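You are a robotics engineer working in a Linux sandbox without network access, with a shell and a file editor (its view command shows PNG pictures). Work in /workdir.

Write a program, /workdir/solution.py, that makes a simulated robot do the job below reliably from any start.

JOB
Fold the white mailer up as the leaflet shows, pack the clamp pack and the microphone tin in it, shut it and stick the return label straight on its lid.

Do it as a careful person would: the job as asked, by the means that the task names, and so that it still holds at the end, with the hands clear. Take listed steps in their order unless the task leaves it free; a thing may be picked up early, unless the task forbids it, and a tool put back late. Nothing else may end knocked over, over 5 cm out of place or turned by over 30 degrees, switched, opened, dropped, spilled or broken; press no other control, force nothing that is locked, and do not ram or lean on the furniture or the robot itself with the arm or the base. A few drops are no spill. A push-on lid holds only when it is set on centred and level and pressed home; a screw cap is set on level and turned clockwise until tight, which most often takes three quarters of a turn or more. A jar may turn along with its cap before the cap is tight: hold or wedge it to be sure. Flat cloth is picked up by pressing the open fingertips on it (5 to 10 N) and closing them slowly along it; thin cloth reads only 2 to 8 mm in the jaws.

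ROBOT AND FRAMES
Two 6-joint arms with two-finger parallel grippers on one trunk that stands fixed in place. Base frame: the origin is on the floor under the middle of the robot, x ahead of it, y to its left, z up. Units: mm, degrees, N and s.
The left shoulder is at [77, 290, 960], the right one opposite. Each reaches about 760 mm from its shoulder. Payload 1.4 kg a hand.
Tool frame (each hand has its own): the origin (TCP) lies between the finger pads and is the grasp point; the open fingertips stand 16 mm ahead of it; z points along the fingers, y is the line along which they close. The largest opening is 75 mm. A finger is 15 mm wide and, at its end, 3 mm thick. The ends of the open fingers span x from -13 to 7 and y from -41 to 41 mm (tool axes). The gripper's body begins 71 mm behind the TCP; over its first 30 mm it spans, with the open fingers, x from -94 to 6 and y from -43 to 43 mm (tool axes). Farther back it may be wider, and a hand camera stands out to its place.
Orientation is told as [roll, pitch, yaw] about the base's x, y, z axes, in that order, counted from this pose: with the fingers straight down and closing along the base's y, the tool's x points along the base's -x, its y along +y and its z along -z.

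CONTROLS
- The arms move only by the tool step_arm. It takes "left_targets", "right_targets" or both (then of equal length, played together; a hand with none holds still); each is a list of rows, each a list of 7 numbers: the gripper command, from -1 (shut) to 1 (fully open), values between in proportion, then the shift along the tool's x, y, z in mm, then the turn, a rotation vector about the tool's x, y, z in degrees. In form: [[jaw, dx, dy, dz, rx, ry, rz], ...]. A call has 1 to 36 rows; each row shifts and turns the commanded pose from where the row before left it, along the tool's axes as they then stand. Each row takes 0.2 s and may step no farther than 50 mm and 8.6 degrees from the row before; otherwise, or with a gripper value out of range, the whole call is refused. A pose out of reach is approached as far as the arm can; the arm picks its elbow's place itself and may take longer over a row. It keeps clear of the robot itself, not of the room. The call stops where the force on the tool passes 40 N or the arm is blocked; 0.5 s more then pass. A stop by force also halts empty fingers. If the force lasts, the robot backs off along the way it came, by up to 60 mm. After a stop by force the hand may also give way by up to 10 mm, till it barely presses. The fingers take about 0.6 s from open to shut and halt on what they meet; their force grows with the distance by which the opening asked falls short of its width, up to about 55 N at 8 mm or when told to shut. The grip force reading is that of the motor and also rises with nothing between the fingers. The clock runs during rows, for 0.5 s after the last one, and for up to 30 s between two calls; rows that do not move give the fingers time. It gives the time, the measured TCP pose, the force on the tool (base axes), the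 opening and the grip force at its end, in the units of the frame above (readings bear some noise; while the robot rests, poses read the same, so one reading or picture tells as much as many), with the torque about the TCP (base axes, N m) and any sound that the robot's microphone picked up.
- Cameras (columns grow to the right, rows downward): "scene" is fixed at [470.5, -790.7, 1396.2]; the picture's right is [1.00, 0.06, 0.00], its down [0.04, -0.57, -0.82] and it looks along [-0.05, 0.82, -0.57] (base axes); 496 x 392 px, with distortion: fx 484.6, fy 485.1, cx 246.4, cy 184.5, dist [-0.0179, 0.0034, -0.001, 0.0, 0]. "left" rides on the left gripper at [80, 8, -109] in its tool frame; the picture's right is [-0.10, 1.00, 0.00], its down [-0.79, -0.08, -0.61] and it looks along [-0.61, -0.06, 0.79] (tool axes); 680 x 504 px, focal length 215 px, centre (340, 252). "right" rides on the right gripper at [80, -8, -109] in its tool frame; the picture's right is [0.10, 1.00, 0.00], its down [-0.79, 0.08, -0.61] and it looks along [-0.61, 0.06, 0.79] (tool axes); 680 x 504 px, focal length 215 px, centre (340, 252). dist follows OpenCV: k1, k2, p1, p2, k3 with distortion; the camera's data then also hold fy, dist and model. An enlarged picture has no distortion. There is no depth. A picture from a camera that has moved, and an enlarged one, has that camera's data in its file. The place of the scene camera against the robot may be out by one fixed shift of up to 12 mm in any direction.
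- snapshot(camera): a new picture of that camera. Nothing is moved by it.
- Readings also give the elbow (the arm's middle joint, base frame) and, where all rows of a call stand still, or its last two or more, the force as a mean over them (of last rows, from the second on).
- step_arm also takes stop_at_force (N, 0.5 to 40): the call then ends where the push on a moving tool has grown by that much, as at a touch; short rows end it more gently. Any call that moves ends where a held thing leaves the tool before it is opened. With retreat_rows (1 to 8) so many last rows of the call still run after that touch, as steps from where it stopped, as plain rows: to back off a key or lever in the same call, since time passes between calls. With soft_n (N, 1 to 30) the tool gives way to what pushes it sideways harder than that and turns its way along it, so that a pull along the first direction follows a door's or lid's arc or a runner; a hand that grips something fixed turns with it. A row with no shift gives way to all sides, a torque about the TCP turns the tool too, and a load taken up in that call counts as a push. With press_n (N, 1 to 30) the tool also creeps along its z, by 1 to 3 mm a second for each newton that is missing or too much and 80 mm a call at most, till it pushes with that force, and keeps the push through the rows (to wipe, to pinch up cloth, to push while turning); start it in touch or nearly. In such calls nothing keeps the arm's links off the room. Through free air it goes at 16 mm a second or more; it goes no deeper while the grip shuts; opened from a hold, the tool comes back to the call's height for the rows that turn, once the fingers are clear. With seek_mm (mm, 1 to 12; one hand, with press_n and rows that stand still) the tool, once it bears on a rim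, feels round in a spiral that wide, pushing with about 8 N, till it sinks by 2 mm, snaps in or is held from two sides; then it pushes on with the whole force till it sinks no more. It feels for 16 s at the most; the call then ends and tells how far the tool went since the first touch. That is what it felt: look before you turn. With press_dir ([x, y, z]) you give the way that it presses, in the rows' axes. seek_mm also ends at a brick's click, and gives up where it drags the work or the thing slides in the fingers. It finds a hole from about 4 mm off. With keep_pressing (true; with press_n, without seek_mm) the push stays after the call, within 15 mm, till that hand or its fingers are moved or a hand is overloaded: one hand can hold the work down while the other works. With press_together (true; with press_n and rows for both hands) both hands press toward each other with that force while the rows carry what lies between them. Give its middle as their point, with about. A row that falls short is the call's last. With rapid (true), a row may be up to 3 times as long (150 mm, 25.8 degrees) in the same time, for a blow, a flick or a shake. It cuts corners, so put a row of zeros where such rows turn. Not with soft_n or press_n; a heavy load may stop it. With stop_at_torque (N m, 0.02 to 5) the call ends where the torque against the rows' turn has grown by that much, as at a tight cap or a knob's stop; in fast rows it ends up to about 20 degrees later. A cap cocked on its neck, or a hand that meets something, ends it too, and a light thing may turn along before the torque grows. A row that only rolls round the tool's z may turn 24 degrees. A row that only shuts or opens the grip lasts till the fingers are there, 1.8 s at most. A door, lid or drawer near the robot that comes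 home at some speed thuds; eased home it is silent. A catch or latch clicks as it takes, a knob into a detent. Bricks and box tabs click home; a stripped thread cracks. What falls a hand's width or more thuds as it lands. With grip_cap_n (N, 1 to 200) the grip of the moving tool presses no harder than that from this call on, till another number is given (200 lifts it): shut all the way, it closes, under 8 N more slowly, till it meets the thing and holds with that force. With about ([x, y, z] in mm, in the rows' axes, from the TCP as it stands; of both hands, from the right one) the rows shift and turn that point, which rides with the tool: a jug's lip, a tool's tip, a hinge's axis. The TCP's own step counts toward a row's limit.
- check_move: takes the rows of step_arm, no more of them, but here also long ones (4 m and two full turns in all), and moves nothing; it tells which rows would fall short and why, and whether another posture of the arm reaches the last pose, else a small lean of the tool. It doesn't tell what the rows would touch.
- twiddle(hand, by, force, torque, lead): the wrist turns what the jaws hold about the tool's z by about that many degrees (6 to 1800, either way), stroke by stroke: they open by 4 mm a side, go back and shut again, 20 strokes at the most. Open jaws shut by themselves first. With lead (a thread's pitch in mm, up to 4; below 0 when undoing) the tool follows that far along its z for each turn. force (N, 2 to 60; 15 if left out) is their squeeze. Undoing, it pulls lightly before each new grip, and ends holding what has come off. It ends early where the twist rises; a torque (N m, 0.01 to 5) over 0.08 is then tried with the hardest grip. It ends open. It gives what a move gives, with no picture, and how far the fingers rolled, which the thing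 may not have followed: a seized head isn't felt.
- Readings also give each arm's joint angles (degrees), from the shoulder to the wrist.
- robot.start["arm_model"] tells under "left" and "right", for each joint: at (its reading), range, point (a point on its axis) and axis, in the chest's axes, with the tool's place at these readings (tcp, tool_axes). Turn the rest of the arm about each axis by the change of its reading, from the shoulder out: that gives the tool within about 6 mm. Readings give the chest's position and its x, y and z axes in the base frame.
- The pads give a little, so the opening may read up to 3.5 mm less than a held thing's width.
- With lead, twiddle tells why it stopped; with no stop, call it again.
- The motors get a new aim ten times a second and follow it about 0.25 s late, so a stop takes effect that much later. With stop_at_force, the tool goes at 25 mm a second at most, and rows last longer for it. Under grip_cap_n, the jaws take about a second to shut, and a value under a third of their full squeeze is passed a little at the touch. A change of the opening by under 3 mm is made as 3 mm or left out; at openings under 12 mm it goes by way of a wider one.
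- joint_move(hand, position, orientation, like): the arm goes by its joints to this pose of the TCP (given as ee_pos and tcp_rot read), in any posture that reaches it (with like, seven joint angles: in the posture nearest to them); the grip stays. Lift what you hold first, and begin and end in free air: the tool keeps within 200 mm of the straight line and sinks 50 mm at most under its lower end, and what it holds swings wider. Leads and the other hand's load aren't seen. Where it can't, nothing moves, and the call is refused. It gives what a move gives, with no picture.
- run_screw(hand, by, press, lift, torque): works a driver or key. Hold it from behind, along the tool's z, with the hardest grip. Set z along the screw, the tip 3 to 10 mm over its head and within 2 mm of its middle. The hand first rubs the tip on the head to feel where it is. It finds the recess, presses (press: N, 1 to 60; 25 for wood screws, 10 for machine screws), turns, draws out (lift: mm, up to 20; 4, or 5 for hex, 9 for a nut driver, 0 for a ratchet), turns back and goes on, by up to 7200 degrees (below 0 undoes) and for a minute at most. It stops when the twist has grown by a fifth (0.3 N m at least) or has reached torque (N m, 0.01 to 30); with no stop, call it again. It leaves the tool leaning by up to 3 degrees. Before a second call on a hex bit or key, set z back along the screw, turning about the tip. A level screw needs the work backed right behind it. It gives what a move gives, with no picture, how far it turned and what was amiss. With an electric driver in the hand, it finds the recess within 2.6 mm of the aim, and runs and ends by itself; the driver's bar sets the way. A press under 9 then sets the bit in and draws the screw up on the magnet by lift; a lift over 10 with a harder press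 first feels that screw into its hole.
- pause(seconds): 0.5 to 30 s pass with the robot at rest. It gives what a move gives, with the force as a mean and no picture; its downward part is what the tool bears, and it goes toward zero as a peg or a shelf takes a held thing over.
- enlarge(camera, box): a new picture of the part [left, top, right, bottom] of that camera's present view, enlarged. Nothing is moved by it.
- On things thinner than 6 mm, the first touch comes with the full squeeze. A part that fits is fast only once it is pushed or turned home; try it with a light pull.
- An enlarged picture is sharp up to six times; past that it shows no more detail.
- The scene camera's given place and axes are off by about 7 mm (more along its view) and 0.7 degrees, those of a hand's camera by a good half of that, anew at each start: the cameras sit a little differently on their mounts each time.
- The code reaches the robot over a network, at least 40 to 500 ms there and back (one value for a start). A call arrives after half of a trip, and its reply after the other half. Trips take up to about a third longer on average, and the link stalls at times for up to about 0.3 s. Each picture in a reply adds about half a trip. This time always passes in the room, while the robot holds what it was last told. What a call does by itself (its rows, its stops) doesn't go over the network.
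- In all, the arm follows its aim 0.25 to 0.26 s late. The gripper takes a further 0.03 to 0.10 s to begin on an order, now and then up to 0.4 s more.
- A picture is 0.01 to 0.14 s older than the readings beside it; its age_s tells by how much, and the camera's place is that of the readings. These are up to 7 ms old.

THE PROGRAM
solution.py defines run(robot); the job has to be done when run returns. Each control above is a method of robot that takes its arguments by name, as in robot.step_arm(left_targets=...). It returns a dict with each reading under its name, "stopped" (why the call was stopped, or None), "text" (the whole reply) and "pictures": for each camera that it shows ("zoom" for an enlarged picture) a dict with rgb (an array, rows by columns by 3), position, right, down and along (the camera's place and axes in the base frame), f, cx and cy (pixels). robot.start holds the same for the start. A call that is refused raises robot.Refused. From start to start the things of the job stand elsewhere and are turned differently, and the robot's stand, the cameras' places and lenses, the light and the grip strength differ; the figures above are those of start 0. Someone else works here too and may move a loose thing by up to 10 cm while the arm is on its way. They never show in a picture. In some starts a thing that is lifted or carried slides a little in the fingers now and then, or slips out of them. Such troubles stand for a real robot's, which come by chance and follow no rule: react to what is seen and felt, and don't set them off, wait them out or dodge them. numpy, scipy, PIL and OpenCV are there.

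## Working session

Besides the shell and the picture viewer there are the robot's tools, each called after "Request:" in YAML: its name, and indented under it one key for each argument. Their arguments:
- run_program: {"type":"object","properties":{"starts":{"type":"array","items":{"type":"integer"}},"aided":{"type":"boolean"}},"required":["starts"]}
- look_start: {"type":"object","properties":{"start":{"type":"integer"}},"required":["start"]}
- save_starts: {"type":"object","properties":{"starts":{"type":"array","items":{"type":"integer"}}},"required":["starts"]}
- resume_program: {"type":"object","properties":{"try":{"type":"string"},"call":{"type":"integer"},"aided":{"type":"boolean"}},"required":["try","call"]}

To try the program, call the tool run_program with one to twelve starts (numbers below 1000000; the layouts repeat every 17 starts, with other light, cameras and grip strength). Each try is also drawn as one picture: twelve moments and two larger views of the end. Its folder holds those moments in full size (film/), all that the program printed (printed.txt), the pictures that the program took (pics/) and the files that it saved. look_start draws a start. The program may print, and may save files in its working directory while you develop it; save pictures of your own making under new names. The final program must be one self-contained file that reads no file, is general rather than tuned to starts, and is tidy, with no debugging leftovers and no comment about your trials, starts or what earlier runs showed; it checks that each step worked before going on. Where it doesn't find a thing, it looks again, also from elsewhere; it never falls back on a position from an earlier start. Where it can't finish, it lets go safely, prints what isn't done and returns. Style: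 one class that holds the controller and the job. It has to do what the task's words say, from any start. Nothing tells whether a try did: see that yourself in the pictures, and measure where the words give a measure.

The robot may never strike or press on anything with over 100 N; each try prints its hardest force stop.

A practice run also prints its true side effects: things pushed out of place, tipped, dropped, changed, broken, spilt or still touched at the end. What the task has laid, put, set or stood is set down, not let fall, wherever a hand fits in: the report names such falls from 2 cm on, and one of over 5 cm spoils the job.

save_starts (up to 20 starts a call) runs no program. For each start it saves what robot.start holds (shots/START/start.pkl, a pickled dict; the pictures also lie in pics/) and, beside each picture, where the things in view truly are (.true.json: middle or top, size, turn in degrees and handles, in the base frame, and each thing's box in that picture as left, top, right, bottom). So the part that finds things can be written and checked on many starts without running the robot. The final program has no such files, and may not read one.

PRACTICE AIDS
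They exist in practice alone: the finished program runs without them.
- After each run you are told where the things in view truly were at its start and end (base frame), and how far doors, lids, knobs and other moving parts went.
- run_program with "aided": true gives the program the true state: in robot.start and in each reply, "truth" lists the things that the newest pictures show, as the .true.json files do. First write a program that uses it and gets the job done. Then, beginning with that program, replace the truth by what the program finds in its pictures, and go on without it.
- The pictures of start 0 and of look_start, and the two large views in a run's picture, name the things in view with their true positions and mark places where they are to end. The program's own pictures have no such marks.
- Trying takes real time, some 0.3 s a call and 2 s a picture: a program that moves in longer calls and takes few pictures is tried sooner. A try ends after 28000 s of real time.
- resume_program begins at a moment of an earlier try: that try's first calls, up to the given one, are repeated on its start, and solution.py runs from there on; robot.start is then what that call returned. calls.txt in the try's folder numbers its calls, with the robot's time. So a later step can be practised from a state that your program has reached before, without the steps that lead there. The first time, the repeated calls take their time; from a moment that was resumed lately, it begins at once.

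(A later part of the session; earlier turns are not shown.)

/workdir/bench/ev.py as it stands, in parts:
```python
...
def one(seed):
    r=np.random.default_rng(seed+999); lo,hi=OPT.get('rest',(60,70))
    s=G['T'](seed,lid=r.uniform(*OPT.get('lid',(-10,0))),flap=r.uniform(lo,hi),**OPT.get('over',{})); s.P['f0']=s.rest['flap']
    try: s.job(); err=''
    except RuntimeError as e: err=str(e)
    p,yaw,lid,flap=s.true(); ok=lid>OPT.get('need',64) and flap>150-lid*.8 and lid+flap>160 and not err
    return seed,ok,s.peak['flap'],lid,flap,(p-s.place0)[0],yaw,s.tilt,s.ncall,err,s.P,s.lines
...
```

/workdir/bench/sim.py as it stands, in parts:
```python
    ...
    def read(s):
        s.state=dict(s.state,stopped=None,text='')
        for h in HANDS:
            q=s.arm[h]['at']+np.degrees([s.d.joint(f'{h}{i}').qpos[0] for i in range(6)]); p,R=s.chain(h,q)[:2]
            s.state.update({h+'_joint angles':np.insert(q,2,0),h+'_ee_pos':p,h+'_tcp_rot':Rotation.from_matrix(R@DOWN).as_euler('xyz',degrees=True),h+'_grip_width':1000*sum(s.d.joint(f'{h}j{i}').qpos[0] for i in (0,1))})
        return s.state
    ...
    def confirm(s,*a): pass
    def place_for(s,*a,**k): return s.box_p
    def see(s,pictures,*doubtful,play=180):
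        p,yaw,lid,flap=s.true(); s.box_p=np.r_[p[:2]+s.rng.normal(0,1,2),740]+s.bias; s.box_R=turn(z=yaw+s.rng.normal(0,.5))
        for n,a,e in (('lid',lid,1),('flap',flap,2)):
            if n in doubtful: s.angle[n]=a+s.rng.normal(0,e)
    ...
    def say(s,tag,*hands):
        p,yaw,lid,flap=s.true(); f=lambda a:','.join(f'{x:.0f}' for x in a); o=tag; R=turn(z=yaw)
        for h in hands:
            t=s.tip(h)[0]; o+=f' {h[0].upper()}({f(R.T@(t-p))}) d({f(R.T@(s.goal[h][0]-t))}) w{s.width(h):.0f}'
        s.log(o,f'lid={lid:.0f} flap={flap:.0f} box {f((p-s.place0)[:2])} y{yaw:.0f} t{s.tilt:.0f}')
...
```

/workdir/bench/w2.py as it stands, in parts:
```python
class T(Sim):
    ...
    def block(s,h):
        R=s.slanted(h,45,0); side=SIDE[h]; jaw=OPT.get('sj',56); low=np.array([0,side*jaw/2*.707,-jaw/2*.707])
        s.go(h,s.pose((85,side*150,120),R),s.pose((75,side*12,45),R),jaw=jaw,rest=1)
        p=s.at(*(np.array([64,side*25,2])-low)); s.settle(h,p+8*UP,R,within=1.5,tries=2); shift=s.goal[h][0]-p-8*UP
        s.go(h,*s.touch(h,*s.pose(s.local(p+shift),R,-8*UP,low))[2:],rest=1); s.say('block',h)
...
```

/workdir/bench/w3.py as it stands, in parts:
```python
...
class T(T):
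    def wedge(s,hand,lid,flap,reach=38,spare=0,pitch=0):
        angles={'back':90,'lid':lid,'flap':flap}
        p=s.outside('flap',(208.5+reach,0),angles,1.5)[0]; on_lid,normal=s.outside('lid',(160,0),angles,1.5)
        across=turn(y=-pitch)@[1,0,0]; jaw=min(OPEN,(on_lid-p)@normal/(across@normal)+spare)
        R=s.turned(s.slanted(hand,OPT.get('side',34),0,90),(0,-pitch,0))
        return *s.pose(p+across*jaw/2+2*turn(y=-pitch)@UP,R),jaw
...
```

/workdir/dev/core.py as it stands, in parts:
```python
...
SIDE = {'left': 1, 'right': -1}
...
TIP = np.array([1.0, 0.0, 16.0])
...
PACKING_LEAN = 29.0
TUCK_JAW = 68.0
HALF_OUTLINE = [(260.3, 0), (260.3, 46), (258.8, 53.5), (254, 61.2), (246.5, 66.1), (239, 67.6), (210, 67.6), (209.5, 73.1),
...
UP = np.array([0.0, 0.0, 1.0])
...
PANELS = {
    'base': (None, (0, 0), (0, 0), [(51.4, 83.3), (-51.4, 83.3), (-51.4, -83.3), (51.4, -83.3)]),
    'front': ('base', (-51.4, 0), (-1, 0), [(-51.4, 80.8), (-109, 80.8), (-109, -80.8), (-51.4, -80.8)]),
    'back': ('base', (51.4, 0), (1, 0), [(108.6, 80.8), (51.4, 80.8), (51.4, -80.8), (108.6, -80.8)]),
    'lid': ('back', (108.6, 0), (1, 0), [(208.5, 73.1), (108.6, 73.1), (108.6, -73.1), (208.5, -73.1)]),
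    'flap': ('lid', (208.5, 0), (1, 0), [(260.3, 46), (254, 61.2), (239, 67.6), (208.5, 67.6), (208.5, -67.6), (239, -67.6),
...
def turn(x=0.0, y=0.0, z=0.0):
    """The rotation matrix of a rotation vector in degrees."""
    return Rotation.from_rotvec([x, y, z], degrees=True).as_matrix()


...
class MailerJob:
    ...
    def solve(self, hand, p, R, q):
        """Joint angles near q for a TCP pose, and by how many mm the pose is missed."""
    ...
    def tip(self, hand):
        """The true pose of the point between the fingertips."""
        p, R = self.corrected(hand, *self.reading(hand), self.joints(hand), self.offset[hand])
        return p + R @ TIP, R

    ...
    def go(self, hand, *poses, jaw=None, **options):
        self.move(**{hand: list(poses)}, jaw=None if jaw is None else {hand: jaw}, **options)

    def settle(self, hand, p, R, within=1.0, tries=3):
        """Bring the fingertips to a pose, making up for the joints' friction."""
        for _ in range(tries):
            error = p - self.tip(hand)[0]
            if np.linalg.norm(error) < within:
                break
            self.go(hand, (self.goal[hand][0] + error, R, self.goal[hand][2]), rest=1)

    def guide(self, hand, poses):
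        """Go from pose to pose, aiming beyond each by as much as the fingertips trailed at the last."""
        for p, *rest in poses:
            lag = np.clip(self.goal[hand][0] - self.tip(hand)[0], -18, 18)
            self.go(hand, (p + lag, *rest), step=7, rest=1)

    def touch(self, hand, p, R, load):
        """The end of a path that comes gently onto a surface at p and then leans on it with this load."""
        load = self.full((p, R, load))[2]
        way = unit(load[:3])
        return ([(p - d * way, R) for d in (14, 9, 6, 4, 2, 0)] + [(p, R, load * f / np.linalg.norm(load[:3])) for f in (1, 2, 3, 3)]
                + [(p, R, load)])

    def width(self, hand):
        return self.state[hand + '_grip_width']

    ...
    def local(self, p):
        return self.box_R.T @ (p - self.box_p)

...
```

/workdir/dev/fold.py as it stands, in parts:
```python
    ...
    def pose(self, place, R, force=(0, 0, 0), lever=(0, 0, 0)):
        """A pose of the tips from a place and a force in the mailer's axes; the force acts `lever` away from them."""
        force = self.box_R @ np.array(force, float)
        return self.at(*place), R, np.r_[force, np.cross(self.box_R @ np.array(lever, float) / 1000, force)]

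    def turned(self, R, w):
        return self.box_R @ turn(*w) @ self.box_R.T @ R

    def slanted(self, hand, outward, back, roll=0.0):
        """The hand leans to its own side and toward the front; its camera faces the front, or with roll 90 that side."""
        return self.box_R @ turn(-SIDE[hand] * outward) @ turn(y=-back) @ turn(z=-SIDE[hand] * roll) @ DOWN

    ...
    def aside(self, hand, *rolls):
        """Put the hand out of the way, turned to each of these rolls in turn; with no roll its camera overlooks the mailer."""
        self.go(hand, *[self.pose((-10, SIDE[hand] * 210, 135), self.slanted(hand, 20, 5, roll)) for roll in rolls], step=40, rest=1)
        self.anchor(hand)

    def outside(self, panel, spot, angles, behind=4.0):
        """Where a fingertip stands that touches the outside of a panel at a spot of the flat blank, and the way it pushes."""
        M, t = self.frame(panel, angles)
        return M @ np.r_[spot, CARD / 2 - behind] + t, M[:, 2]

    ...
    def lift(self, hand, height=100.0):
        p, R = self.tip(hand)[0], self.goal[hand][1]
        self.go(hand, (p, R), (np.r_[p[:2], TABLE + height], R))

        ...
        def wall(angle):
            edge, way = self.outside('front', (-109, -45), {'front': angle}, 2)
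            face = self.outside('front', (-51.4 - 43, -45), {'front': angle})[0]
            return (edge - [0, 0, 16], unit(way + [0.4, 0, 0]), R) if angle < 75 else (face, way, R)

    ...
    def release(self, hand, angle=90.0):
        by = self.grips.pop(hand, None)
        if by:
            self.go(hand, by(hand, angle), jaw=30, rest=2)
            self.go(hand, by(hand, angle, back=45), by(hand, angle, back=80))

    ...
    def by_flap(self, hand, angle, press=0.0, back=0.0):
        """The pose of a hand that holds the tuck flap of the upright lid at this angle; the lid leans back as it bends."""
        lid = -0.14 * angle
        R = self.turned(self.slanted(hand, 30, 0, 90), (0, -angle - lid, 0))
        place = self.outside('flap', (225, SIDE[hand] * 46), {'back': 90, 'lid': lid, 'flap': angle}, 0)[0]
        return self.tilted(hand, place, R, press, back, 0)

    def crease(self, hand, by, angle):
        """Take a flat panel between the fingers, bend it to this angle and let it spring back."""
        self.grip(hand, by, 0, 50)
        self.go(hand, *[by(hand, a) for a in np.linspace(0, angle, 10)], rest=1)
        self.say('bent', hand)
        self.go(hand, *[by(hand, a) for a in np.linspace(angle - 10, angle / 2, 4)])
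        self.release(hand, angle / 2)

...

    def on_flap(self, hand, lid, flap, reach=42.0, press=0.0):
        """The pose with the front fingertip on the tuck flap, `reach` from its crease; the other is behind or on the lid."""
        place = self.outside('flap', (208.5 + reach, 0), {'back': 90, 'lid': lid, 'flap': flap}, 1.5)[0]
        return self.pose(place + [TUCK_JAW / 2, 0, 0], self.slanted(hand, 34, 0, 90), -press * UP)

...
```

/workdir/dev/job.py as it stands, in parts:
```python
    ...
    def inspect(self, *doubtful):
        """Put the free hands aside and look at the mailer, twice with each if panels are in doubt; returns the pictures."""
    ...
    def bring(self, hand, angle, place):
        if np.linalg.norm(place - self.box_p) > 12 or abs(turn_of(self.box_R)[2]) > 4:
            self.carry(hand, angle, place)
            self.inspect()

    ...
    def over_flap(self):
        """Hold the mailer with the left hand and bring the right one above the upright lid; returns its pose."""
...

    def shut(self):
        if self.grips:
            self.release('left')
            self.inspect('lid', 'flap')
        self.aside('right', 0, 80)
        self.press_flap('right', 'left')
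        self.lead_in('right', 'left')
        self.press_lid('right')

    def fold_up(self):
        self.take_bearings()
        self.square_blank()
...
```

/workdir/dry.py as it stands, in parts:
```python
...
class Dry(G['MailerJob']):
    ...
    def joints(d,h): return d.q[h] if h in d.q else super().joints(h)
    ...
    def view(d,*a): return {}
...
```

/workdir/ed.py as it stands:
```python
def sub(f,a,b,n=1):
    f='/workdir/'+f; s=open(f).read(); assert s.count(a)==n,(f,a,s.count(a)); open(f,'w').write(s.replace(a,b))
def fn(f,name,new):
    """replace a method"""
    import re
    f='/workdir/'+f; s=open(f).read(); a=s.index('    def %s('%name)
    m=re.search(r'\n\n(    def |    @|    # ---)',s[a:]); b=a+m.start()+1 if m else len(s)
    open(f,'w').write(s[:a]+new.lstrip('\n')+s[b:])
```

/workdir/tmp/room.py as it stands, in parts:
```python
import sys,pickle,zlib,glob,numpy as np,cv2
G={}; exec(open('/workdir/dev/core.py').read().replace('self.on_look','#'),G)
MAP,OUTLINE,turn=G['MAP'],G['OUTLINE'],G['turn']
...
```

```bash
cd /workdir/bench; cat > w5.py <<'E'
exec(open('w3.py').read())
class T(T):
    last=None
    def guide(s,hand,poses):
        for p,*rest in poses:
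            g=OPT.get('g',.7); goal,tip=s.goal[hand][0],s.tip(hand)[0]
            lag=goal-tip if s.last is None else goal-s.last+g*(s.last-tip)
            s.go(hand,(p+np.clip(lag,-35,35),*rest),step=7,rest=1); s.last=p
    def job(s):
        O=OPT.get
        if O('stop',1): s.block('left')
        h='right'; s.aside(h,80); s.see([],'lid','flap'); a,f=s.angle['lid'],s.angle['flap']; rb=O('rb',37); F=O('F',110); p0=O('p0',-14); k=O('k',1); n=O('n',8)
        pa=O('pa',p0)
        p,R,_,jaw=s.wedge(h,a,f,rb,14,pa)
        s.go(h,(p+[0,-120,25],R),(p+25*UP,R),jaw=jaw); s.settle(h,p+15*UP,R,within=2); s.say('over',h)
        jaw=s.wedge(h,a,F,rb,0,p0)[3]; sp=O('sp',15)
        def fixed(A,B,pp,w):
            p,R,_,j=s.wedge(h,A,B,rb,0,pp); return p+R[:,1]*np.sign(R[:,1]@s.box_R[:,0])*(w-j)/2,R,[],w
        for t in np.r_[np.linspace(0,1,n),1]:
            s.guide(h,[fixed(a+O('da',7)*t,f+(F-f)*t,pa+(p0-pa)*t,jaw+sp)]); s.say('%.1f'%t,h)
        a=a+O('da',7)+1
        s.guide(h,[fixed(a,F,p0,jaw+sp/2),fixed(a,F,p0,jaw)]); s.say('pinch',h)
        frame=s.box_p,s.box_R; A=a
        for i in range(20):
            if i%2==0 or A>45:
                s.see([],'lid','flap'); s.box_p,s.box_R=frame; lid,flap=s.angle['lid'],s.angle['flap']
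                if lid>O('end',64) and flap>96: break
                if A>30 and flap<O('lo',109): jaw-=3
                if flap<90 or A>=78: raise RuntimeError('slipped')
            A+=6 if A<45 else 4
            s.guide(h,[(*s.wedge(h,A,F,rb,0,p0+k*(A-a))[:3],jaw)]); s.say('%d'%A,h)
        if not O('finish',1): return
        p,R=s.tip(h); across=R[:,1]*np.sign(R[:,1]@s.box_R[:,0]); B=p+across*s.width(h)/2; s.last=None
        pit=p0+k*(A-a)
        def at(B,pp,w,press):
            R=s.turned(s.slanted(h,O('side',34),0,90),(0,-pp,0)); across=s.box_R@turn(y=-pp)@[1,0,0]
            return B-across*w/2,R,np.r_[0,0,-press],w
        s.go(h,at(B,pit,jaw,O('P1',4)),at(B,pit-10,jaw+10,O('P1',4)),at(B,O('pe',10),O('we',66),O('P1',4)+1),step=5,swing=4,rest=1); s.say('let',h)
        r=np.hypot(*(s.local(B)-[51.4,0,58.7])[::2]); r=O('r',r)
        for press in (7,12):
            s.go(h,at(s.at(51.4-r,0,60),0,O('we',66),press),step=5,rest=2); s.say('press',h)
E
for o in "" "stop=0" "pa=0" "g=1" "g=.5 n=12" "F=106" "rb=33" "rb=41"; do echo "== $o"; python3 ev.py w5.py 30 '[]' $o nb=2 need=87; done
```

```text
== 
bad 1 ok0 peak 66 lid -3 flap 66 dx -0 yaw 0 tilt 0 n5 a pose is out of reach mu 0.71 M 0.14
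bad 2 ok0 peak 60 lid -4 flap 60 dx 0 yaw -2 tilt 0 n4 a pose is out of reach mu 0.56 M 0.18
in 5/30, good 5; peak [115. 117. 118. 118.] dx [-36. -24.  -9.] tilt 12.0 calls 35.0
== stop=0
bad 1 ok0 peak 66 lid -5 flap 66 dx 0 yaw 0 tilt 0 n1 a pose is out of reach mu 0.71 M 0.14
bad 2 ok0 peak 60 lid -4 flap 60 dx 0 yaw -2 tilt 0 n1 a pose is out of reach mu 0.56 M 0.18
in 3/30, good 3; peak [115. 117. 118. 118.] dx [-33. -10. -10.] tilt 9.0 calls 30.0
== pa=0
bad 22 ok1 peak 132 lid 92 flap 88 dx -30 yaw -8 tilt 0 n37  mu 0.62 M 0.16
in 30/30, good 29; peak [114. 120. 125. 132.] dx [-48. -30.  -1.] tilt 14.0 calls 35.0
== g=1
bad 1 ok0 peak 66 lid -3 flap 66 dx -0 yaw 0 tilt 0 n5 a pose is out of reach mu 0.71 M 0.14
bad 2 ok0 peak 60 lid -4 flap 60 dx 0 yaw -2 tilt 0 n4 a pose is out of reach mu 0.56 M 0.18
in 5/30, good 5; peak [116. 119. 120. 120.] dx [-37. -21.  -8.] tilt 12.0 calls 34.0
== g=.5 n=12
bad 1 ok0 peak 66 lid -3 flap 66 dx -0 yaw 0 tilt 0 n5 a pose is out of reach mu 0.71 M 0.14
bad 2 ok0 peak 60 lid -4 flap 60 dx 0 yaw -2 tilt 0 n4 a pose is out of reach mu 0.56 M 0.18
in 5/30, good 5; peak [114. 117. 118. 118.] dx [-35. -22.  -1.] tilt 12.0 calls 39.0
== F=106
bad 1 ok0 peak 66 lid -3 flap 66 dx -0 yaw 0 tilt 0 n5 a pose is out of reach mu 0.71 M 0.14
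bad 2 ok0 peak 60 lid -4 flap 60 dx 0 yaw -2 tilt 0 n4 a pose is out of reach mu 0.56 M 0.18
in 5/30, good 5; peak [112. 117. 117. 117.] dx [-36. -15.  -5.] tilt 13.0 calls 35.0
== rb=33
bad 1 ok0 peak 66 lid -3 flap 66 dx -0 yaw 0 tilt 0 n5 a pose is out of reach mu 0.71 M 0.14
bad 2 ok0 peak 60 lid -4 flap 60 dx 0 yaw -2 tilt 0 n4 a pose is out of reach mu 0.56 M 0.18
in 4/30, good 4; peak [115. 117. 118. 119.] dx [-32. -17.  -5.] tilt 10.0 calls 35.0
== rb=41
bad 1 ok0 peak 66 lid -3 flap 66 dx -0 yaw 0 tilt 0 n5 a pose is out of reach mu 0.71 M 0.14
bad 2 ok0 peak 60 lid -4 flap 60 dx 0 yaw -2 tilt 0 n4 a pose is out of reach mu 0.56 M 0.18
in 5/30, good 5; peak [114. 118. 118. 119.] dx [-39. -24. -14.] tilt 12.0 calls 35.0
```

```bash
cd /workdir/bench; sed -i "s/pa=O('pa',p0)/pa=O('pa',0)/" w5.py; python3 ev.py w5.py 0 '[22,4]' need=87
```

```text
-- 22 {'mu': 0.62, 'table': 0.28, 'card': 0.33, 'mass': 0.12, 'M': 0.16, 'ratio': 1.15, 'fric': 1.82, 'E': 1.07, 'k': 0.91, 'f0': 60.81}
block L(68,7,22) d(-5,-1,-12) w55 lid=-6 flap=61 box 0,-0 y-3 t0
over R(61,1,198) d(-2,0,-4) w47 lid=-6 flap=61 box 0,-0 y-3 t0
0.0 R(61,1,185) d(0,0,-6) w53 lid=-6 flap=62 box 0,-0 y-3 t0
0.1 R(60,1,182) d(-2,-0,-9) w53 lid=-6 flap=65 box 0,-0 y-3 t0
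0.3 R(57,3,178) d(-5,-2,-13) w53 lid=-4 flap=69 box 0,-0 y-3 t0
0.4 R(51,3,172) d(-4,-4,-17) w53 lid=-1 flap=76 box -0,0 y-3 t0
0.6 R(49,3,166) d(-4,-6,-20) w53 lid=-1 flap=85 box -0,0 y-2 t0
0.7 R(46,3,159) d(-4,-9,-23) w53 lid=1 flap=94 box -0,0 y-2 t0
0.9 R(41,3,151) d(-0,-11,-24) w53 lid=4 flap=104 box -0,0 y-2 t0
1.0 R(41,3,146) d(2,-13,-28) w53 lid=5 flap=110 box -0,0 y-2 t0
1.0 R(42,3,146) d(4,-15,-29) w53 lid=5 flap=112 box 0,0 y-3 t0
pinch R(33,-1,134) d(7,-14,-16) w37 lid=2 flap=127 box -0,0 y-3 t0
7 R(32,-3,131) d(1,-11,-9) w37 lid=1 flap=131 box 0,-1 y-3 t0
13 R(26,-3,130) d(-5,-7,-5) w37 lid=6 flap=131 box 0,-1 y-3 t0
19 R(22,-3,130) d(-8,-4,-3) w38 lid=9 flap=130 box -6,-2 y-3 t0
25 R(15,-3,127) d(-9,-3,-3) w38 lid=14 flap=130 box -10,1 y-3 t0
31 R(8,-3,123) d(-10,-2,-4) w38 lid=20 flap=130 box -11,2 y-3 t0
37 R(1,-3,118) d(-10,-2,-5) w38 lid=26 flap=130 box -11,4 y-3 t0
43 R(-5,-3,112) d(-10,-4,-8) w38 lid=32 flap=130 box -11,6 y-3 t0
49 R(-10,-3,107) d(-9,-6,-12) w38 lid=38 flap=130 box -12,6 y-4 t0
53 R(-13,-4,104) d(-8,-8,-18) w38 lid=41 flap=130 box -12,6 y-4 t0
57 R(-16,-4,98) d(-9,-12,-24) w38 lid=46 flap=129 box -9,8 y-4 t0
61 R(-20,-4,92) d(-9,-16,-28) w38 lid=52 flap=128 box -7,9 y-4 t0
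65 R(-26,-4,81) d(-6,-20,-28) w38 lid=61 flap=125 box -5,9 y-4 t0
69 R(-28,-4,74) d(-6,-20,-28) w38 lid=67 flap=124 box -3,5 y-4 t0
let R(-24,-4,80) d(-0,7,4) w66 lid=61 flap=105 box -30,-3 y-7 t0
press R(-29,-4,62) d(-1,5,-2) w66 lid=92 flap=88 box -30,-3 y-8 t0
press R(-29,-4,62) d(-1,5,-2) w66 lid=92 flap=88 box -30,-3 y-8 t0
-- 4 {'mu': 0.97, 'table': 0.33, 'card': 0.59, 'mass': 0.08, 'M': 0.18, 'ratio': 0.96, 'fric': 1.76, 'E': 0.93, 'k': 1.07, 'f0': 62.57}
block L(69,5,25) d(-5,-1,-13) w55 lid=-8 flap=63 box -3,-0 y1 t0
over R(57,-1,194) d(-1,1,-1) w49 lid=-8 flap=63 box -3,-0 y1 t0
0.0 R(60,1,186) d(-0,0,-7) w52 lid=-8 flap=64 box -3,-0 y1 t0
0.1 R(59,1,182) d(-3,-0,-11) w52 lid=-8 flap=68 box -3,-0 y1 t0
0.3 R(53,1,175) d(-2,-1,-13) w52 lid=-6 flap=77 box -3,-0 y1 t0
0.4 R(49,1,167) d(-1,-2,-14) w52 lid=-5 flap=86 box -3,0 y1 t0
0.6 R(45,1,161) d(-0,-4,-15) w52 lid=-3 flap=92 box -3,0 y1 t0
0.7 R(44,1,157) d(1,-5,-16) w52 lid=-2 flap=97 box -3,0 y1 t0
0.9 R(42,1,151) d(2,-6,-18) w52 lid=-1 flap=102 box -3,0 y1 t0
1.0 R(41,1,146) d(4,-7,-20) w52 lid=0 flap=107 box -3,0 y1 t0
1.0 R(41,1,145) d(5,-8,-21) w52 lid=0 flap=108 box -3,0 y1 t0
pinch R(36,1,141) d(2,-10,-12) w37 lid=0 flap=119 box -3,0 y1 t0
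6 R(29,1,142) d(-1,-11,-12) w37 lid=4 flap=116 box -3,0 y1 t0
12 R(19,1,139) d(-3,-13,-13) w37 lid=11 flap=115 box -3,0 y1 t0
18 R(10,1,135) d(-3,-14,-12) w37 lid=18 flap=114 box -3,0 y0 t0
24 R(1,1,129) d(-4,-14,-11) w37 lid=24 flap=114 box -3,-1 y0 t0
30 R(-7,1,123) d(-5,-14,-10) w38 lid=31 flap=113 box -1,-2 y-0 t0
36 R(-14,1,116) d(-6,-11,-9) w38 lid=38 flap=112 box -1,-5 y-1 t0
42 R(-20,1,109) d(-6,-9,-7) w38 lid=44 flap=112 box -1,-6 y-2 t0
48 R(-26,1,103) d(-6,-6,-8) w38 lid=49 flap=112 box -1,-7 y-3 t1
52 R(-30,1,100) d(-5,-4,-12) w38 lid=50 flap=113 box -1,-7 y-3 t3
56 R(-32,1,93) d(-6,-4,-12) w38 lid=56 flap=112 box -1,-5 y-3 t3
60 R(-34,1,86) d(-6,-4,-12) w38 lid=60 flap=112 box -1,-4 y-4 t3
64 R(-36,1,80) d(-6,-4,-13) w38 lid=64 flap=112 box -1,-4 y-4 t3
68 R(-38,1,74) d(-6,-5,-14) w38 lid=68 flap=112 box -1,-3 y-4 t3
let R(-21,3,75) d(8,13,12) w66 lid=67 flap=104 box -47,-18 y-3 t14
press R(-25,3,61) d(2,10,-1) w66 lid=92 flap=88 box -46,-16 y-4 t14
press R(-25,3,61) d(2,10,-1) w66 lid=92 flap=88 box -46,-16 y-4 t14
bad 22 ok1 peak 132 lid 92 flap 88 dx -30 yaw -8 tilt 0 n37  mu 0.62 M 0.16
in 2/2, good 1; peak [122. 127. 131. 132.] dx [-46. -38. -30.] tilt 14.0 calls 37.0
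```

```bash
cd /workdir; ls runs | tail -14; for r in runs/088* runs/089*; do echo == $r; cut -c1-170 $r/lines.txt | sed -E 's/ F=[0-9]+ B=[0-9]+//; s/ (LFe|RFe|LBe|RBe|Lo|Ro|Lt|Rt|Li|Ri|Lw|Rw)=-?[0-9]+//g' | head -60; done
```

```text
083_start126
083_start129
084_start136
084_start137
084_start139
084_start141
084_start142
084_start144
085_start137
086_start137
087_start137
088_start137
089_start137
090_start137
== runs/088_start137
513   see q0.24 moved 1 err -1,-2,-0 
515 landed R(62,-5,183) d(-0,-1,3) r(0,-0,0) F(4,2,1) w72 lid=3 flap=51 |box -1,-2,1 y-0 t0
516 push R(38,-7,156) d(-1,1,-5) r(-0,-0,0) F(3,1,7) w53 lid=10 flap=93 |box -1,-2,1 y-0 t0
523   see q0.35 moved 1 err -1,-3,-0 flap=87/87
523 > flap @389,49,0 lid=9 flap=87 |box -1,-3,1 y-0 t0
533   see q0.34 moved 3 err 2,-1,-0 lid=-0 flap=49
538   see q0.37 moved 1 err 2,0,-1 
540 landed R(60,-4,185) d(-0,-1,-4) r(-0,0,0) F(-3,-1,1) w65 B=91 lid=1 flap=51 |box 2,0,1 y-1 t0
545 down R(-24,-7,113) d(3,2,7) r(1,-2,0) F(4,2,0) w59 lid=44 flap=69 |box -5,-3,1 y-4 t0
546   see q0.32 moved 7 err 3,-4,-1 lid=42/44 flap=81/69
546 lid a=35 R(-16,-8,113) d(3,2,7) r(1,-2,0) F(3,2,0) w59 lid=44 flap=69 |box 3,-4,1 y-1 t0
550   see q0.43 moved 14 err 1,3,-1 lid=57/56 flap=72/72
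550 lid a=27 R(-30,-3,102) d(12,5,11) r(2,-3,0) F(-0,1,1) w45 lid=56 flap=72 |box 1,3,1 y-1 t0
554   see q0.44 moved 14 err 0,2,-1 lid=60/60 flap=64/65
554 lid a=22 R(-37,-4,101) d(8,1,9) r(1,-3,0) F(2,2,1) w38 lid=60 flap=65 |box 0,2,1 y-1 t0
558   see q0.44 moved 7 err -0,2,-1 lid=61/60 flap=59/60
558 lid a=18 R(-38,-4,102) d(8,1,7) r(1,-2,0) F(2,2,2) w33 lid=60 flap=60 |box -0,2,1 y-1 t0
562   see q0.44 moved 5 err -1,1,0 lid=58/57 flap=57/59
562 lid a=16 R(-36,-5,108) d(8,3,5) r(1,-2,-0) F(0,1,2) w30 lid=57 flap=59 |box -1,1,1 y0 t0
566   see q0.44 moved 4 err -1,1,-0 lid=58/58 flap=52/55
566 lid a=14 R(-35,-5,110) d(7,2,11) r(1,-3,0) F(3,2,2) w27 lid=58 flap=55 |box -1,1,1 y-0 t0
566 trouble in shut: the flap does not go into the mailer L(-52,215,138) d(-0,1,-3) r(-0,0,1) F(-1,-0,-1) w31 R(-35,-5,110) d(7,2,11) r(1,-3,0) F(3,2,2) w27 lid
578   see q0.28 moved 2 err -3,-3,1 lid=91/42 flap=85/53
578 > lid @425,39,-1 lid=42 flap=53 |box -3,-3,1 y1 t0
== runs/089_start137
517   see q0.33 moved 4 err 2,-1,-0 lid=-1 flap=44
521 block L(63,24,23) d(-2,-0,-8) r(0,0,0) F(-3,1,10) w60 lid=-1 |box 2,-1,1 y-0 t0
526   see q0.33 moved 4 err -3,-0,-1 
528 landed R(64,6,189) d(2,-2,-5) r(-1,0,0) F(2,0,2) w68 lid=1 flap=47 |box -3,-0,1 y-1 t0
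529 down R(-23,3,113) d(3,1,8) r(1,-2,0) F(5,3,2) w64 lid=49 flap=66 |box -10,-2,1 y-4 t0
531   see q0.37 moved 10 err -0,-1,-1 lid=50/49 flap=65/66
531 lid a=24 R(-13,4,113) d(3,1,8) r(1,-1,0) F(5,3,2) w64 lid=49 flap=66 |box -0,-1,1 y-1 t0
535   see q0.38 moved 9 err -0,0,-1 lid=60/61 flap=65/66
535 lid a=28 R(-33,1,95) d(-3,10,14) r(3,-0,1) F(2,1,1) w52 lid=61 flap=66 |box -0,0,1 y-1 t0
   poor fit 0.11
541   see q0.32 moved 9 err -7,1,-0 lid=53/58 flap=63/65
541 lid a=41 R(-39,2,99) d(2,13,11) r(3,-1,1) F(-4,-3,1) w53 lid=58 flap=65 |box -7,1,1 y-0 t0
545   see q0.38 moved 3 err -3,1,0 lid=61/62 flap=68/68
545 lid a=17 R(-24,9,98) d(9,9,11) r(2,-3,1) F(-1,1,3) w53 lid=62 flap=68 |box -3,1,1 y0 t0
549   see q0.38 moved 3 err 0,1,-0 lid=68/65 flap=64/65
549 lid a=10 R(-23,8,95) d(6,3,16) r(2,-2,0) F(-0,3,0) w53 lid=65 flap=65 |box 0,1,1 y-0 t0
553   see q0.21 moved 10 err -9,-1,0 lid=68/61 flap=94/57
553 lid a=21 R(-35,3,103) d(-3,4,5) r(1,1,1) F(-3,-1,-0) w54 lid=61 flap=57 |box -9,-1,1 y0 t0
557   see q0.39 moved 8 err -2,1,0 lid=70/69 flap=78/79
557 lid a=13 R(-31,4,86) d(34,14,26) r(4,-7,-0) F(-9,-3,1) w40 lid=69 flap=79 |box -2,1,1 y0 t0
561   see q0.39 moved 1 err -2,2,-0 lid=63/63 flap=74/75
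561 lid a=17 R(-26,6,95) d(19,13,18) r(3,-4,1) F(-8,-4,2) w49 lid=63 flap=75 |box -2,2,1 y-0 t0
565   see q0.38 moved 1 err -3,1,0 lid=63/63 flap=72/73
565 lid a=18 R(-27,5,95) d(17,9,16) r(3,-3,1) F(-6,-2,1) w50 lid=63 flap=73 |box -3,1,1 y0 t0
569   see q0.39 moved 0 err -3,1,-0 lid=62/62 flap=69/70
569 lid a=17 R(-26,5,97) d(14,8,13) r(2,-3,0) F(-7,-2,2) w50 lid=62 flap=70 |box -3,1,1 y-0 t0
573   see q0.39 moved 2 err -1,1,-1 lid=65/66 flap=62/59
573 lid a=10 R(-22,6,97) d(7,4,9) r(2,-1,0) F(-4,1,2) w52 lid=66 flap=59 |box -1,1,1 y-1 t0
577   see q0.38 moved 2 err 1,1,0 lid=68/66 flap=53/52
577 lid a=11 R(-25,3,96) d(-3,4,9) r(1,1,1) F(-3,-0,0) w54 lid=66 flap=52 |box 1,1,1 y0 t0
579 trouble in shut: the flap does not go into the mailer L(59,29,23) d(-3,-0,-8) r(-0,-1,-0) F(-1,1,11) w60 R(-32,3,103) d(-3,5,7) r(2,1,1) F(-3,-2,-0) w56 lid
591   see q0.31 moved 2 err -0,-3,0 lid=41/43 flap=47/47
591 > lid @397,37,9 lid=43 flap=47 |box -0,-3,1 y0 t0
```

```bash
cd /workdir; python3 - <<'E'
from ed import *
s=open('dev/fold.py').read()
i=s.index('    def on_flap(')
s=s[:i]+'''    def back_up(self, hand):
        """Stand two fingertips behind the back wall, the lower one on the table, so that the mailer cannot slide away."""
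        side, R = SIDE[hand], self.slanted(hand, 45, 0)
        lever = np.array([0, side * 20.0, -20])
        place = np.array([64, side * 25, 2]) - lever
        self.go(hand, self.pose((90, side * 150, 120), R), self.pose((78, side * 12, 45), R), jaw=56, rest=1)
        self.settle(hand, self.at(*place) + 8 * UP, R, within=1.5, tries=2)
        self.go(hand, *self.touch(hand, *self.pose(self.local(self.goal[hand][0]) - 8 * UP, R, -8 * UP, lever))[2:], rest=1)
        self.say('block', hand)

    def corner(self, hand, lid, flap, pitch, jaw):
        """The pose with the front fingertip on the tuck flap and the other one behind or on the lid."""
        place = self.outside('flap', (245.5, 0), {'back': 90, 'lid': lid, 'flap': flap}, 1.5)[0] + turn(y=-pitch) @ [jaw / 2, 0, 2]
        return *self.pose(place, self.turned(self.slanted(hand, 34, 0, 90), (0, -pitch, 0))), jaw

    def fold_flap(self, hand):
        """Push the creased flap down till it makes a corner with the lid, and pinch that corner."""
        start = np.array([self.angle['lid'], self.angle['flap'], max(self.angle['lid'] - 8, 0)])
        lid = max(start[0] + 4, 3)
        end = np.array([lid, TUCK_BEND - 2, lid - 17])
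        p, R = self.corner(hand, *start, TUCK_JAW + 15)[:2]
        self.go(hand, (p + self.box_R @ [0, SIDE[hand] * 120, 25], R), (p + 25 * UP, R), jaw=TUCK_JAW + 15, rest=1)
        self.settle(hand, p + 15 * UP, R, within=2)
        self.confirm(hand)
        self.guide(hand, [self.corner(hand, *step, TUCK_JAW + 15) for step in np.linspace(start, end, 8)]
                   + [self.corner(hand, *end, TUCK_JAW + spare) for spare in (15, 7, 0)])
        self.angle.update({'lid': lid, 'flap': TUCK_BEND})
        self.say('pinched', hand)

    def lead_in(self, hand):
        """Lower the lid by that corner, the wrist turning with it, and watch that the flap passes inside the front wall."""
        place, jaw, aim = (self.box_p, self.box_R), TUCK_JAW, self.angle['lid']
        while True:
            self.see([self.view(hand)], 'lid', 'flap', play=21)
            self.say('lid %d' % aim, hand)
            if self.angle['lid'] > 64 and self.angle['flap'] > 98:
                return
            if self.angle['flap'] < 88 or aim > 76:
                raise RuntimeError('the flap does not go into the mailer')
            if aim > 25 and self.angle['flap'] < TUCK_BEND:
                jaw -= 3
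            steps = aim + np.array([6, 12] if aim < 38 else [4])
            self.box_p, self.box_R = place
            self.guide(hand, [self.corner(hand, lid, TUCK_BEND, lid - 17, jaw) for lid in steps])
            self.angle['lid'], aim = self.angle['lid'] + steps[-1] - aim, steps[-1]

    def press_lid(self, hand, other):
        """Take the lid over from the other hand and press it home."""
        def on_lid(angle):
            return self.outside('lid', (108.6 + 50, SIDE[hand] * 42), {'back': 90, 'lid': angle}, 2)[0]

        R, place = self.slanted(hand, 30, 8), on_lid(self.angle['lid'])
        p, leaning = self.tip(hand)[0], self.goal[hand][1]
        self.go(hand, (p, leaning), (p + self.box_R @ [12, 0, 10], leaning), self.pose((78, SIDE[hand] * 50, 110), leaning))
        self.go(hand, self.pose(place + [10, SIDE[hand] * 20, 50], R), *self.touch(hand, *self.pose(place, R, -4 * UP)), jaw=0, rest=1)
        self.say('taken', hand)
        p, leaning = self.tip(other)[0], self.goal[other][1]
        self.go(other, (p - 15 * leaning[:, 2], leaning, [], 45), (p - 45 * leaning[:, 2] + 35 * UP, leaning), step=10)
        self.say('out', other)
        for press in (6, 10, 15):
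            self.go(hand, self.pose(on_lid(90), R, -press * UP), step=5, rest=2)
            self.say('press', hand)
        self.lift(hand, 120)
        self.angle.update({'lid': 90, 'flap': 88})
'''
s=s.replace("lid = -0.14 * angle","lid = -0.25 * angle").replace("(225, SIDE[hand] * 46), {'back': 90, 'lid': lid","(225, SIDE[hand] * 40), {'back': 90, 'lid': lid")
open('dev/fold.py','w').write(s)
sub('dev/core.py','TUCK_JAW = 68.0','TUCK_JAW = 38.0\nTUCK_BEND = 110.0')
fn('dev/core.py','guide','''    def guide(self, hand, poses):
        """Go from pose to pose, aiming beyond each by as much as the fingertips have been trailing."""
        lag = self.goal[hand][0] - self.tip(hand)[0]
        for p, *rest in poses:
            lag = np.clip(lag, -35, 35)
            self.go(hand, (p + lag, *rest), step=7, rest=1)
            lag = lag + 0.7 * (p - self.tip(hand)[0])
            self.say('   .', hand)
''')
fn('dev/job.py','shut','''    def shut(self):
        if self.grips:
            self.bring('left', 90, self.place_for(380, 10, back=100, left=100, right=100))
            self.release('left')
            self.inspect('lid', 'flap')
        self.back_up('left')
        self.aside('right', 0, 80)
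        self.fold_flap('right')
        self.lead_in('right')
        self.press_lid('left', 'right')
''')
E
cat > bench/w6.py <<'E'
class T(Sim):
    def job(s):
        s.see([],'lid','flap'); s.shut()
E
sed -i "s/s=G\['T'\](seed,lid/s=G['T'](seed,place=np.array(OPT.get('place',(380,10))),lid/" bench/ev.py
cd bench; for o in "lid=(-18,-4)" "lid=(-18,-4) rest=(52,60)" "lid=(30,48) rest=(55,70)"; do echo "== $o"; python3 ev.py w6.py 40 '[]' $o nb=4 need=0; done; cat ../dry.py | head -70
```

```text
== lid=(-18,-4)
bad 4 ok1 peak 137 lid 91 flap 89 dx -10 yaw 3 tilt 0 n42  mu 0.97 M 0.18
bad 5 ok1 peak 144 lid 92 flap 92 dx -18 yaw -5 tilt 1 n42  mu 0.88 M 0.11
bad 6 ok1 peak 130 lid 74 flap 102 dx -10 yaw 6 tilt 1 n46  mu 0.72 M 0.23
bad 8 ok1 peak 134 lid 72 flap 103 dx -12 yaw 2 tilt 2 n43  mu 0.60 M 0.21
in 36/40, good 24; peak [115. 123. 136. 145.] dx [-18.  -2.   8.] tilt 4.0 calls 41.0
== lid=(-18,-4) rest=(52,60)
bad 4 ok1 peak 138 lid 91 flap 89 dx -9 yaw 2 tilt 0 n43  mu 0.97 M 0.18
bad 5 ok1 peak 138 lid 92 flap 88 dx -16 yaw -5 tilt 0 n42  mu 0.88 M 0.11
bad 6 ok1 peak 131 lid 73 flap 102 dx -13 yaw 4 tilt 0 n43  mu 0.72 M 0.23
bad 8 ok0 peak 137 lid 59 flap 135 dx -12 yaw -11 tilt 9 n41 the flap does not go into the mailer mu 0.60 M 0.21
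in 35/40, good 22; peak [115. 126. 137. 147.] dx [-16.  -4.   7.] tilt 4.0 calls 41.0
== lid=(30,48) rest=(55,70)
bad 12 ok0 peak 111 lid 73 flap 89 dx 7 yaw 1 tilt 0 n28 the flap does not go into the mailer mu 0.55 M 0.15
bad 36 ok0 peak 111 lid 74 flap 87 dx 7 yaw 0 tilt 0 n28 the flap does not go into the mailer mu 0.51 M 0.19
in 38/40, good 38; peak [105. 113. 117. 118.] dx [-5.  3. 17.] tilt 5.0 calls 32.0
# dry.py layout[,layout] [lim] [exp.py]: run the job on a perfect fake robot, report clearances per call
import sys,types,traceback
exec(open('/workdir/dev/plan.py').read())
src=''.join(open('/workdir/dev/'+f).read() for f in ('core.py','see.py','fit.py','things.py','fold.py','job.py','devtools.py'))+'\nMARK=""\n'+open(sys.argv[3] if len(sys.argv)>3 else '/workdir/dev/all.py').read()
G={}; exec(src,G); ROOMS=pickle.load(open('/workdir/tmp/rooms.pkl','rb'))
def short(a): return {v:a[k] for k,v in G['SHORT'].items()}
class Dry(G['MailerJob']):
    lim=float(sys.argv[2]) if len(sys.argv)>2 else 4
    def __init__(d,k):
        d.q={}; d.ncall=0; d.out={}; d.k=k
        super().__init__(Rb); d.state=dict(d.state); d.room,d.T,d.box_p,d.box_R=ROOMS[k]; d.obst=[]
        t=d.T['return label']; M=turn(z=(t['yaw']+180)%180-90); d.lab=(A(*t['centre']),M); d.obst.append(('feeder',d.lab[0]+M@A(41,0,-38),M,A(60,59,37.5)))
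        a,b=[A(*d.T[n]['centre']) for n in ('clamp pack','microphone tin')]; M=turn(z=np.degrees(np.arctan2(*(a-b)[1::-1])))
        d.obst+=[('tray',(a+b)/2-A(0,0,8),M,A(100,55,4)),('pack',a,M,A(22,28,8.5)),('tin',b,M,A(23,23,8.5))]
        for h in HANDS: d.goal[h]=d.full(d.park(h)); d.q[h]=ik(h,*d.park(h))[0]
        d.cur={h:(*d.tip(h),0) for h in HANDS}
    def joints(d,h): return d.q[h] if h in d.q else super().joints(h)
    def tip(d,h): return d.goal[h][:2] if hasattr(d,'goal') else super().tip(h)
    def body(d,P,r): return min((boxd([P[:,0]-165,np.abs(P[:,2]-875)-15,np.abs(P[:,1])-420])-r)[:-16].min(),(boxd([np.hypot(P[:,0]-60,np.abs(P[:,1])-300)-55,np.abs(P[:,2]-950)-70])-r)[:-22].min())
    def hindrance(d,h,poses):
        T=d.track(h,poses,40,8); q=d.joints(h)
        for p,R,j in T or []:
            q=d.solve(h,p,R,q)[0]
            if d.body(*hand_pts(s,h,p+R@TIP,R,j,q)[:2])<8: return 'body'
        return 'out of reach' if T is None else ''
    def move(d,left=None,right=None,jaw=None,step=30.,swing=7.,rest=0,**o):
        st=[f for f in traceback.extract_stack()[1:-1] if f.name not in('go','achieve','settle','attempt')]; where=' '.join(f.name for f in st[-2:])+f':{st[-1].lineno}'
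        d.ncall+=1; d.jaw.update(jaw or {}); paths={h:d.off_body(h,p) for h,p in zip(HANDS,(left,right)) if p}; T={h:d.track(h,p,step,swing) for h,p in paths.items()}; w={}
        for h in T:
            if T[h] is None: w[h[0]+'UNREACH']=-[k for k in range(len(paths[h])) if d.track(h,paths[h][:k+1],step,swing) is None][0]; T[h]=[]; d.q[h]=ik(h,*paths[h][-1][:2])[0]
        s.box_p,s.box_R=d.box_p,d.box_R; n=max([len(t) for t in T.values()]+[0])
        X=card(short(d.angle)); names=np.concatenate([[n]*len(x) for n,x in X.items()]); Xw=np.concatenate(list(X.values()))
        for k in range(n):
            for h in T:
                if T[h]:
                    p,R,j=T[h][min(k,len(T[h])-1)]; d.q[h]=d.solve(h,p,R,d.joints(h))[0]; d.cur[h]=(p+R@TIP,R,j)
            for h in T if (n-1-k)%2==0 else []:
                o_=G['OTHER'][h]; P,r,dep=hand_pts(s,h,*d.cur[h],d.joints(h)); f,b,_=hand_sdf(s,o_,*d.goal[o_][:2],d.jaw[o_],d.joints(o_),P) if o_ not in T else hand_sdf(s,o_,*d.cur[o_],d.joints(o_),P)
                c=[('arm',(np.minimum(f,b)-r).min()-(0 if 'label' in where or 'lid' in where else 18)),('board',d.body(P,r)-4),('joint',d.margin(h,d.joints(h))+1)]
                c+=[(nm,(boxd((np.abs((P-c0)@M)-hs).T)-r).min()) for nm,c0,M,hs in d.obst if not any(x in where for x in ('pick','take_label','put_in','set_down'))]
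                if st[-1].name in ('aside','block','guide','lift','over_flap','stick_label','take_label','show_label','pick','find') or 'back=' in (st[-1].line or ''):
                    f,b,_=hand_sdf(s,h,*d.cur[h],d.joints(h),Xw); c.append((':'+names[np.minimum(f+4,b).argmin()],np.minimum(f+4,b).min()))
                for nm,v in c: w[h[0]+nm]=min(w.get(h[0]+nm,999),v)
        for h in paths:
            d.goal[h]=d.full(paths[h][-1]); d.jaw[h]=d.cur[h][2]; d.cur[h]=(*d.goal[h][:2],d.jaw[h])
        for h in HANDS: d.state[h+'_grip_width']=getattr(d,'w',51)
        for k,v in w.items():
            if v<d.lim: OUT.setdefault((where,k),{}).setdefault(d.k,[]).append(v)
    def say(d,*a):
        if 'trouble' in a[0] or 'STOP' in a[0]: print(d.k,a[0])
        if a[0]=='squeezed': d.clicks+=1
    def log(d,*a):
        if 'dodge' in a[0] or 'target' in a[0]: print(d.k,traceback.extract_stack()[-6].name,*a)
    def see(d,*a,**k):
        if 'flap' in a: d.angle['flap']=max(d.angle['flap'],45)
    def view(d,*a): return {}
    def look(d,*a): return {}
    look_at=look
    def calibrate(d):
        for h in HANDS: d.go(h,d.park(h))
    locate_blank=calibrate
    def steer(d,target,press): super().steer(target,press); d.box_p,d.box_R=target,np.eye(3)
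    def match(d,pic,n,origin,*a):
        if len(a)>3: return 1,origin,0
        t=d.T[n]; return 1,A(*t['centre'][:2],origin[2]),(t['yaw'] if n!='return label' else (t['yaw']+180)%180-90)
    def refind(d,h,n,p,yaw):
        d.w=48 if 'tin' in n else 40 if abs((d.goal[h][1][:,1]@turn(z=yaw)[:,0]))<0.5 else 56; print(d.k,'grip 56') if d.w==56 and 'pack' in n else 0; return p,0
    def is_packed(d,*a): return True
    def find_label(d,h): return d.find(h,'return label',815.5)[:2]
    def label_on_lid(d): d.inspect('lid'); return 0
```

```bash
cd /workdir; cat dev/e44d.py; sed -n '70,200p' dry.py; cat > dev/e45d.py <<'E'
def experiment(s):
    s.box_p=np.array([388,42,740.]); s.box_R=np.eye(3)
    s.angle.update({k:90 for k in PANELS if k not in ('base','lid','flap')})
    high=s.over_flap(); s.crease('right',s.by_flap,112); s.go('right',high)
E
for f in 0.25 0.16 0.10; do sed -i -E "s/lid = -0\.[0-9]+ \* angle/lid = -$f * angle/" dev/fold.py; echo == $f; python3 dry.py 0,2,10,13 8 dev/e45d.py; done
```

```text
def experiment(s):
    s.box_p=A(388,42,740); s.box_R=np.eye(3)
    s.angle.update({k:90 for k in PANELS if k!='base'}); s.angle.update(lid=0,flap=45)
    for h in HANDS: s.aside(h,0)
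    s.shut()
    def label_on_lid(d): d.inspect('lid'); return 0
OUT={}
for k in (range(17) if sys.argv[1]=='all' else eval('['+sys.argv[1]+']')):
    d=Dry(k)
    try: G['experiment'](d)
    except Exception as e: print(k,'ERR',e,[f'{f.name}:{f.lineno}' for f in traceback.extract_tb(e.__traceback__)][-4:])
for (where,k),v in OUT.items(): print(where,k,' '.join(f'{n}:{min(x):.0f}' for n,x in v.items()) if len(v)<7 else f'x{len(v)} {min(map(min,v.values())):.0f}..{max(map(min,v.values())):.0f}')
== 0.25
experiment over_flap:1632 l:Lo 0:1 2:1 10:1 13:1
experiment crease:1196 rarm 0:-5 2:-5 10:-5 13:-5
experiment crease:1196 rjoint 0:7 2:7 10:7 13:7
experiment crease:1198 rarm 0:-8 2:-8 10:-8 13:-8
== 0.16
experiment over_flap:1632 l:Lo 0:1 2:1 10:1 13:1
experiment crease:1196 rUNREACH 0:-9 2:-9 10:-9 13:-9
experiment crease:1198 rUNREACH 0:0 2:0 10:0 13:0
== 0.10
experiment over_flap:1632 l:Lo 0:1 2:1 10:1 13:1
experiment crease:1196 rUNREACH 0:-8 2:-8 10:-8 13:-8
experiment crease:1198 rUNREACH 0:0 2:0 10:0 13:0
```

```bash
cd /workdir; cp dev/fold.py tmp/fold_keep.py; for c in "42 25 0.16" "50 12 0.16" "50 12 0.08" "58 0 0.08" "20 46 0.16"; do set -- $c; sed -E "s/lid = -0\.[0-9]+ \* angle/lid = -$3 * angle/; s/self.slanted\(hand, 30, 0, 90\), \(0, -angle - lid/self.slanted(hand, $1, 0, 90), (0, -angle - lid/; s/\(225, SIDE\[hand\] \* 40\)/(225, SIDE[hand] * $2)/" tmp/fold_keep.py > dev/fold.py; echo == $c; python3 dry.py 0,2,10 8 dev/e45d.py | grep -v over_flap; done; cp tmp/fold_keep.py dev/fold.py
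```

```text
== 42 25 0.16
experiment crease:1196 rUNREACH 0:-9 2:-9 10:-9
experiment crease:1198 rUNREACH 0:0 2:0 10:0
== 50 12 0.16
experiment crease:1196 rUNREACH 0:-9 2:-9 10:-9
experiment crease:1198 rUNREACH 0:0 2:0 10:0
== 50 12 0.08
experiment crease:1196 rUNREACH 0:-8 2:-8 10:-8
experiment crease:1198 rUNREACH 0:0 2:0 10:0
== 58 0 0.08
experiment crease:1196 rUNREACH 0:-8 2:-8 10:-8
experiment crease:1198 rUNREACH 0:0 2:0 10:0
== 20 46 0.16
crease grip:1025 rjoint 0:8 2:8 10:8
experiment crease:1196 rUNREACH 0:-9 2:-9 10:-9
experiment crease:1198 rUNREACH 0:0 2:0 10:0
```

```bash
cd /workdir; cat > dev/e46d.py <<'E'
def experiment(s):
    print(s.arm['right']['low'],s.arm['right']['high'])
    for x,y in ((388,42),(388,0),(420,42),(420,0)):
        s.box_p=np.array([x,y,740.]); s.box_R=np.eye(3); q=s.joints('right'); o=[]
        for a in (0,30,60,80,90,100,112):
            p,R,_=s.by_flap('right',a); q,miss=s.solve('right',p-R@TIP,R,q)
            if a>=90: o.append(f'{q.round()} {miss:.0f}')
        print(x,y,*o)
E
sed -i -E "s/lid = -0\.[0-9]+ \* angle/lid = -0.16 * angle/" dev/fold.py; python3 dry.py 0 8 dev/e46d.py
```

```text
[-148.  -88.    2.  -88.    2. -118.] [173. 118. 175.  88. 178. 118.]
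388 42 [ 49.  29. 139. -66. 108. -79.] 0 [ 50.  39. 139. -83. 110. -85.] 0 [ 49.  51. 138. -88. 109. -93.] 64
388 0 [ 44.  26. 147. -70. 103. -80.] 0 [ 45.  37. 147. -88. 104. -86.] 2 [ 44.  49. 147. -88. 104. -93.] 104
420 42 [ 46.  32. 134. -63. 104. -79.] 0 [ 46.  41. 134. -79. 106. -86.] 0 [ 45.  52. 131. -88. 105. -93.] 41
420 0 [ 40.  29. 141. -67.  99. -81.] 0 [ 41.  38. 141. -84. 100. -86.] 0 [ 40.  50. 140. -88. 100. -93.] 74
```

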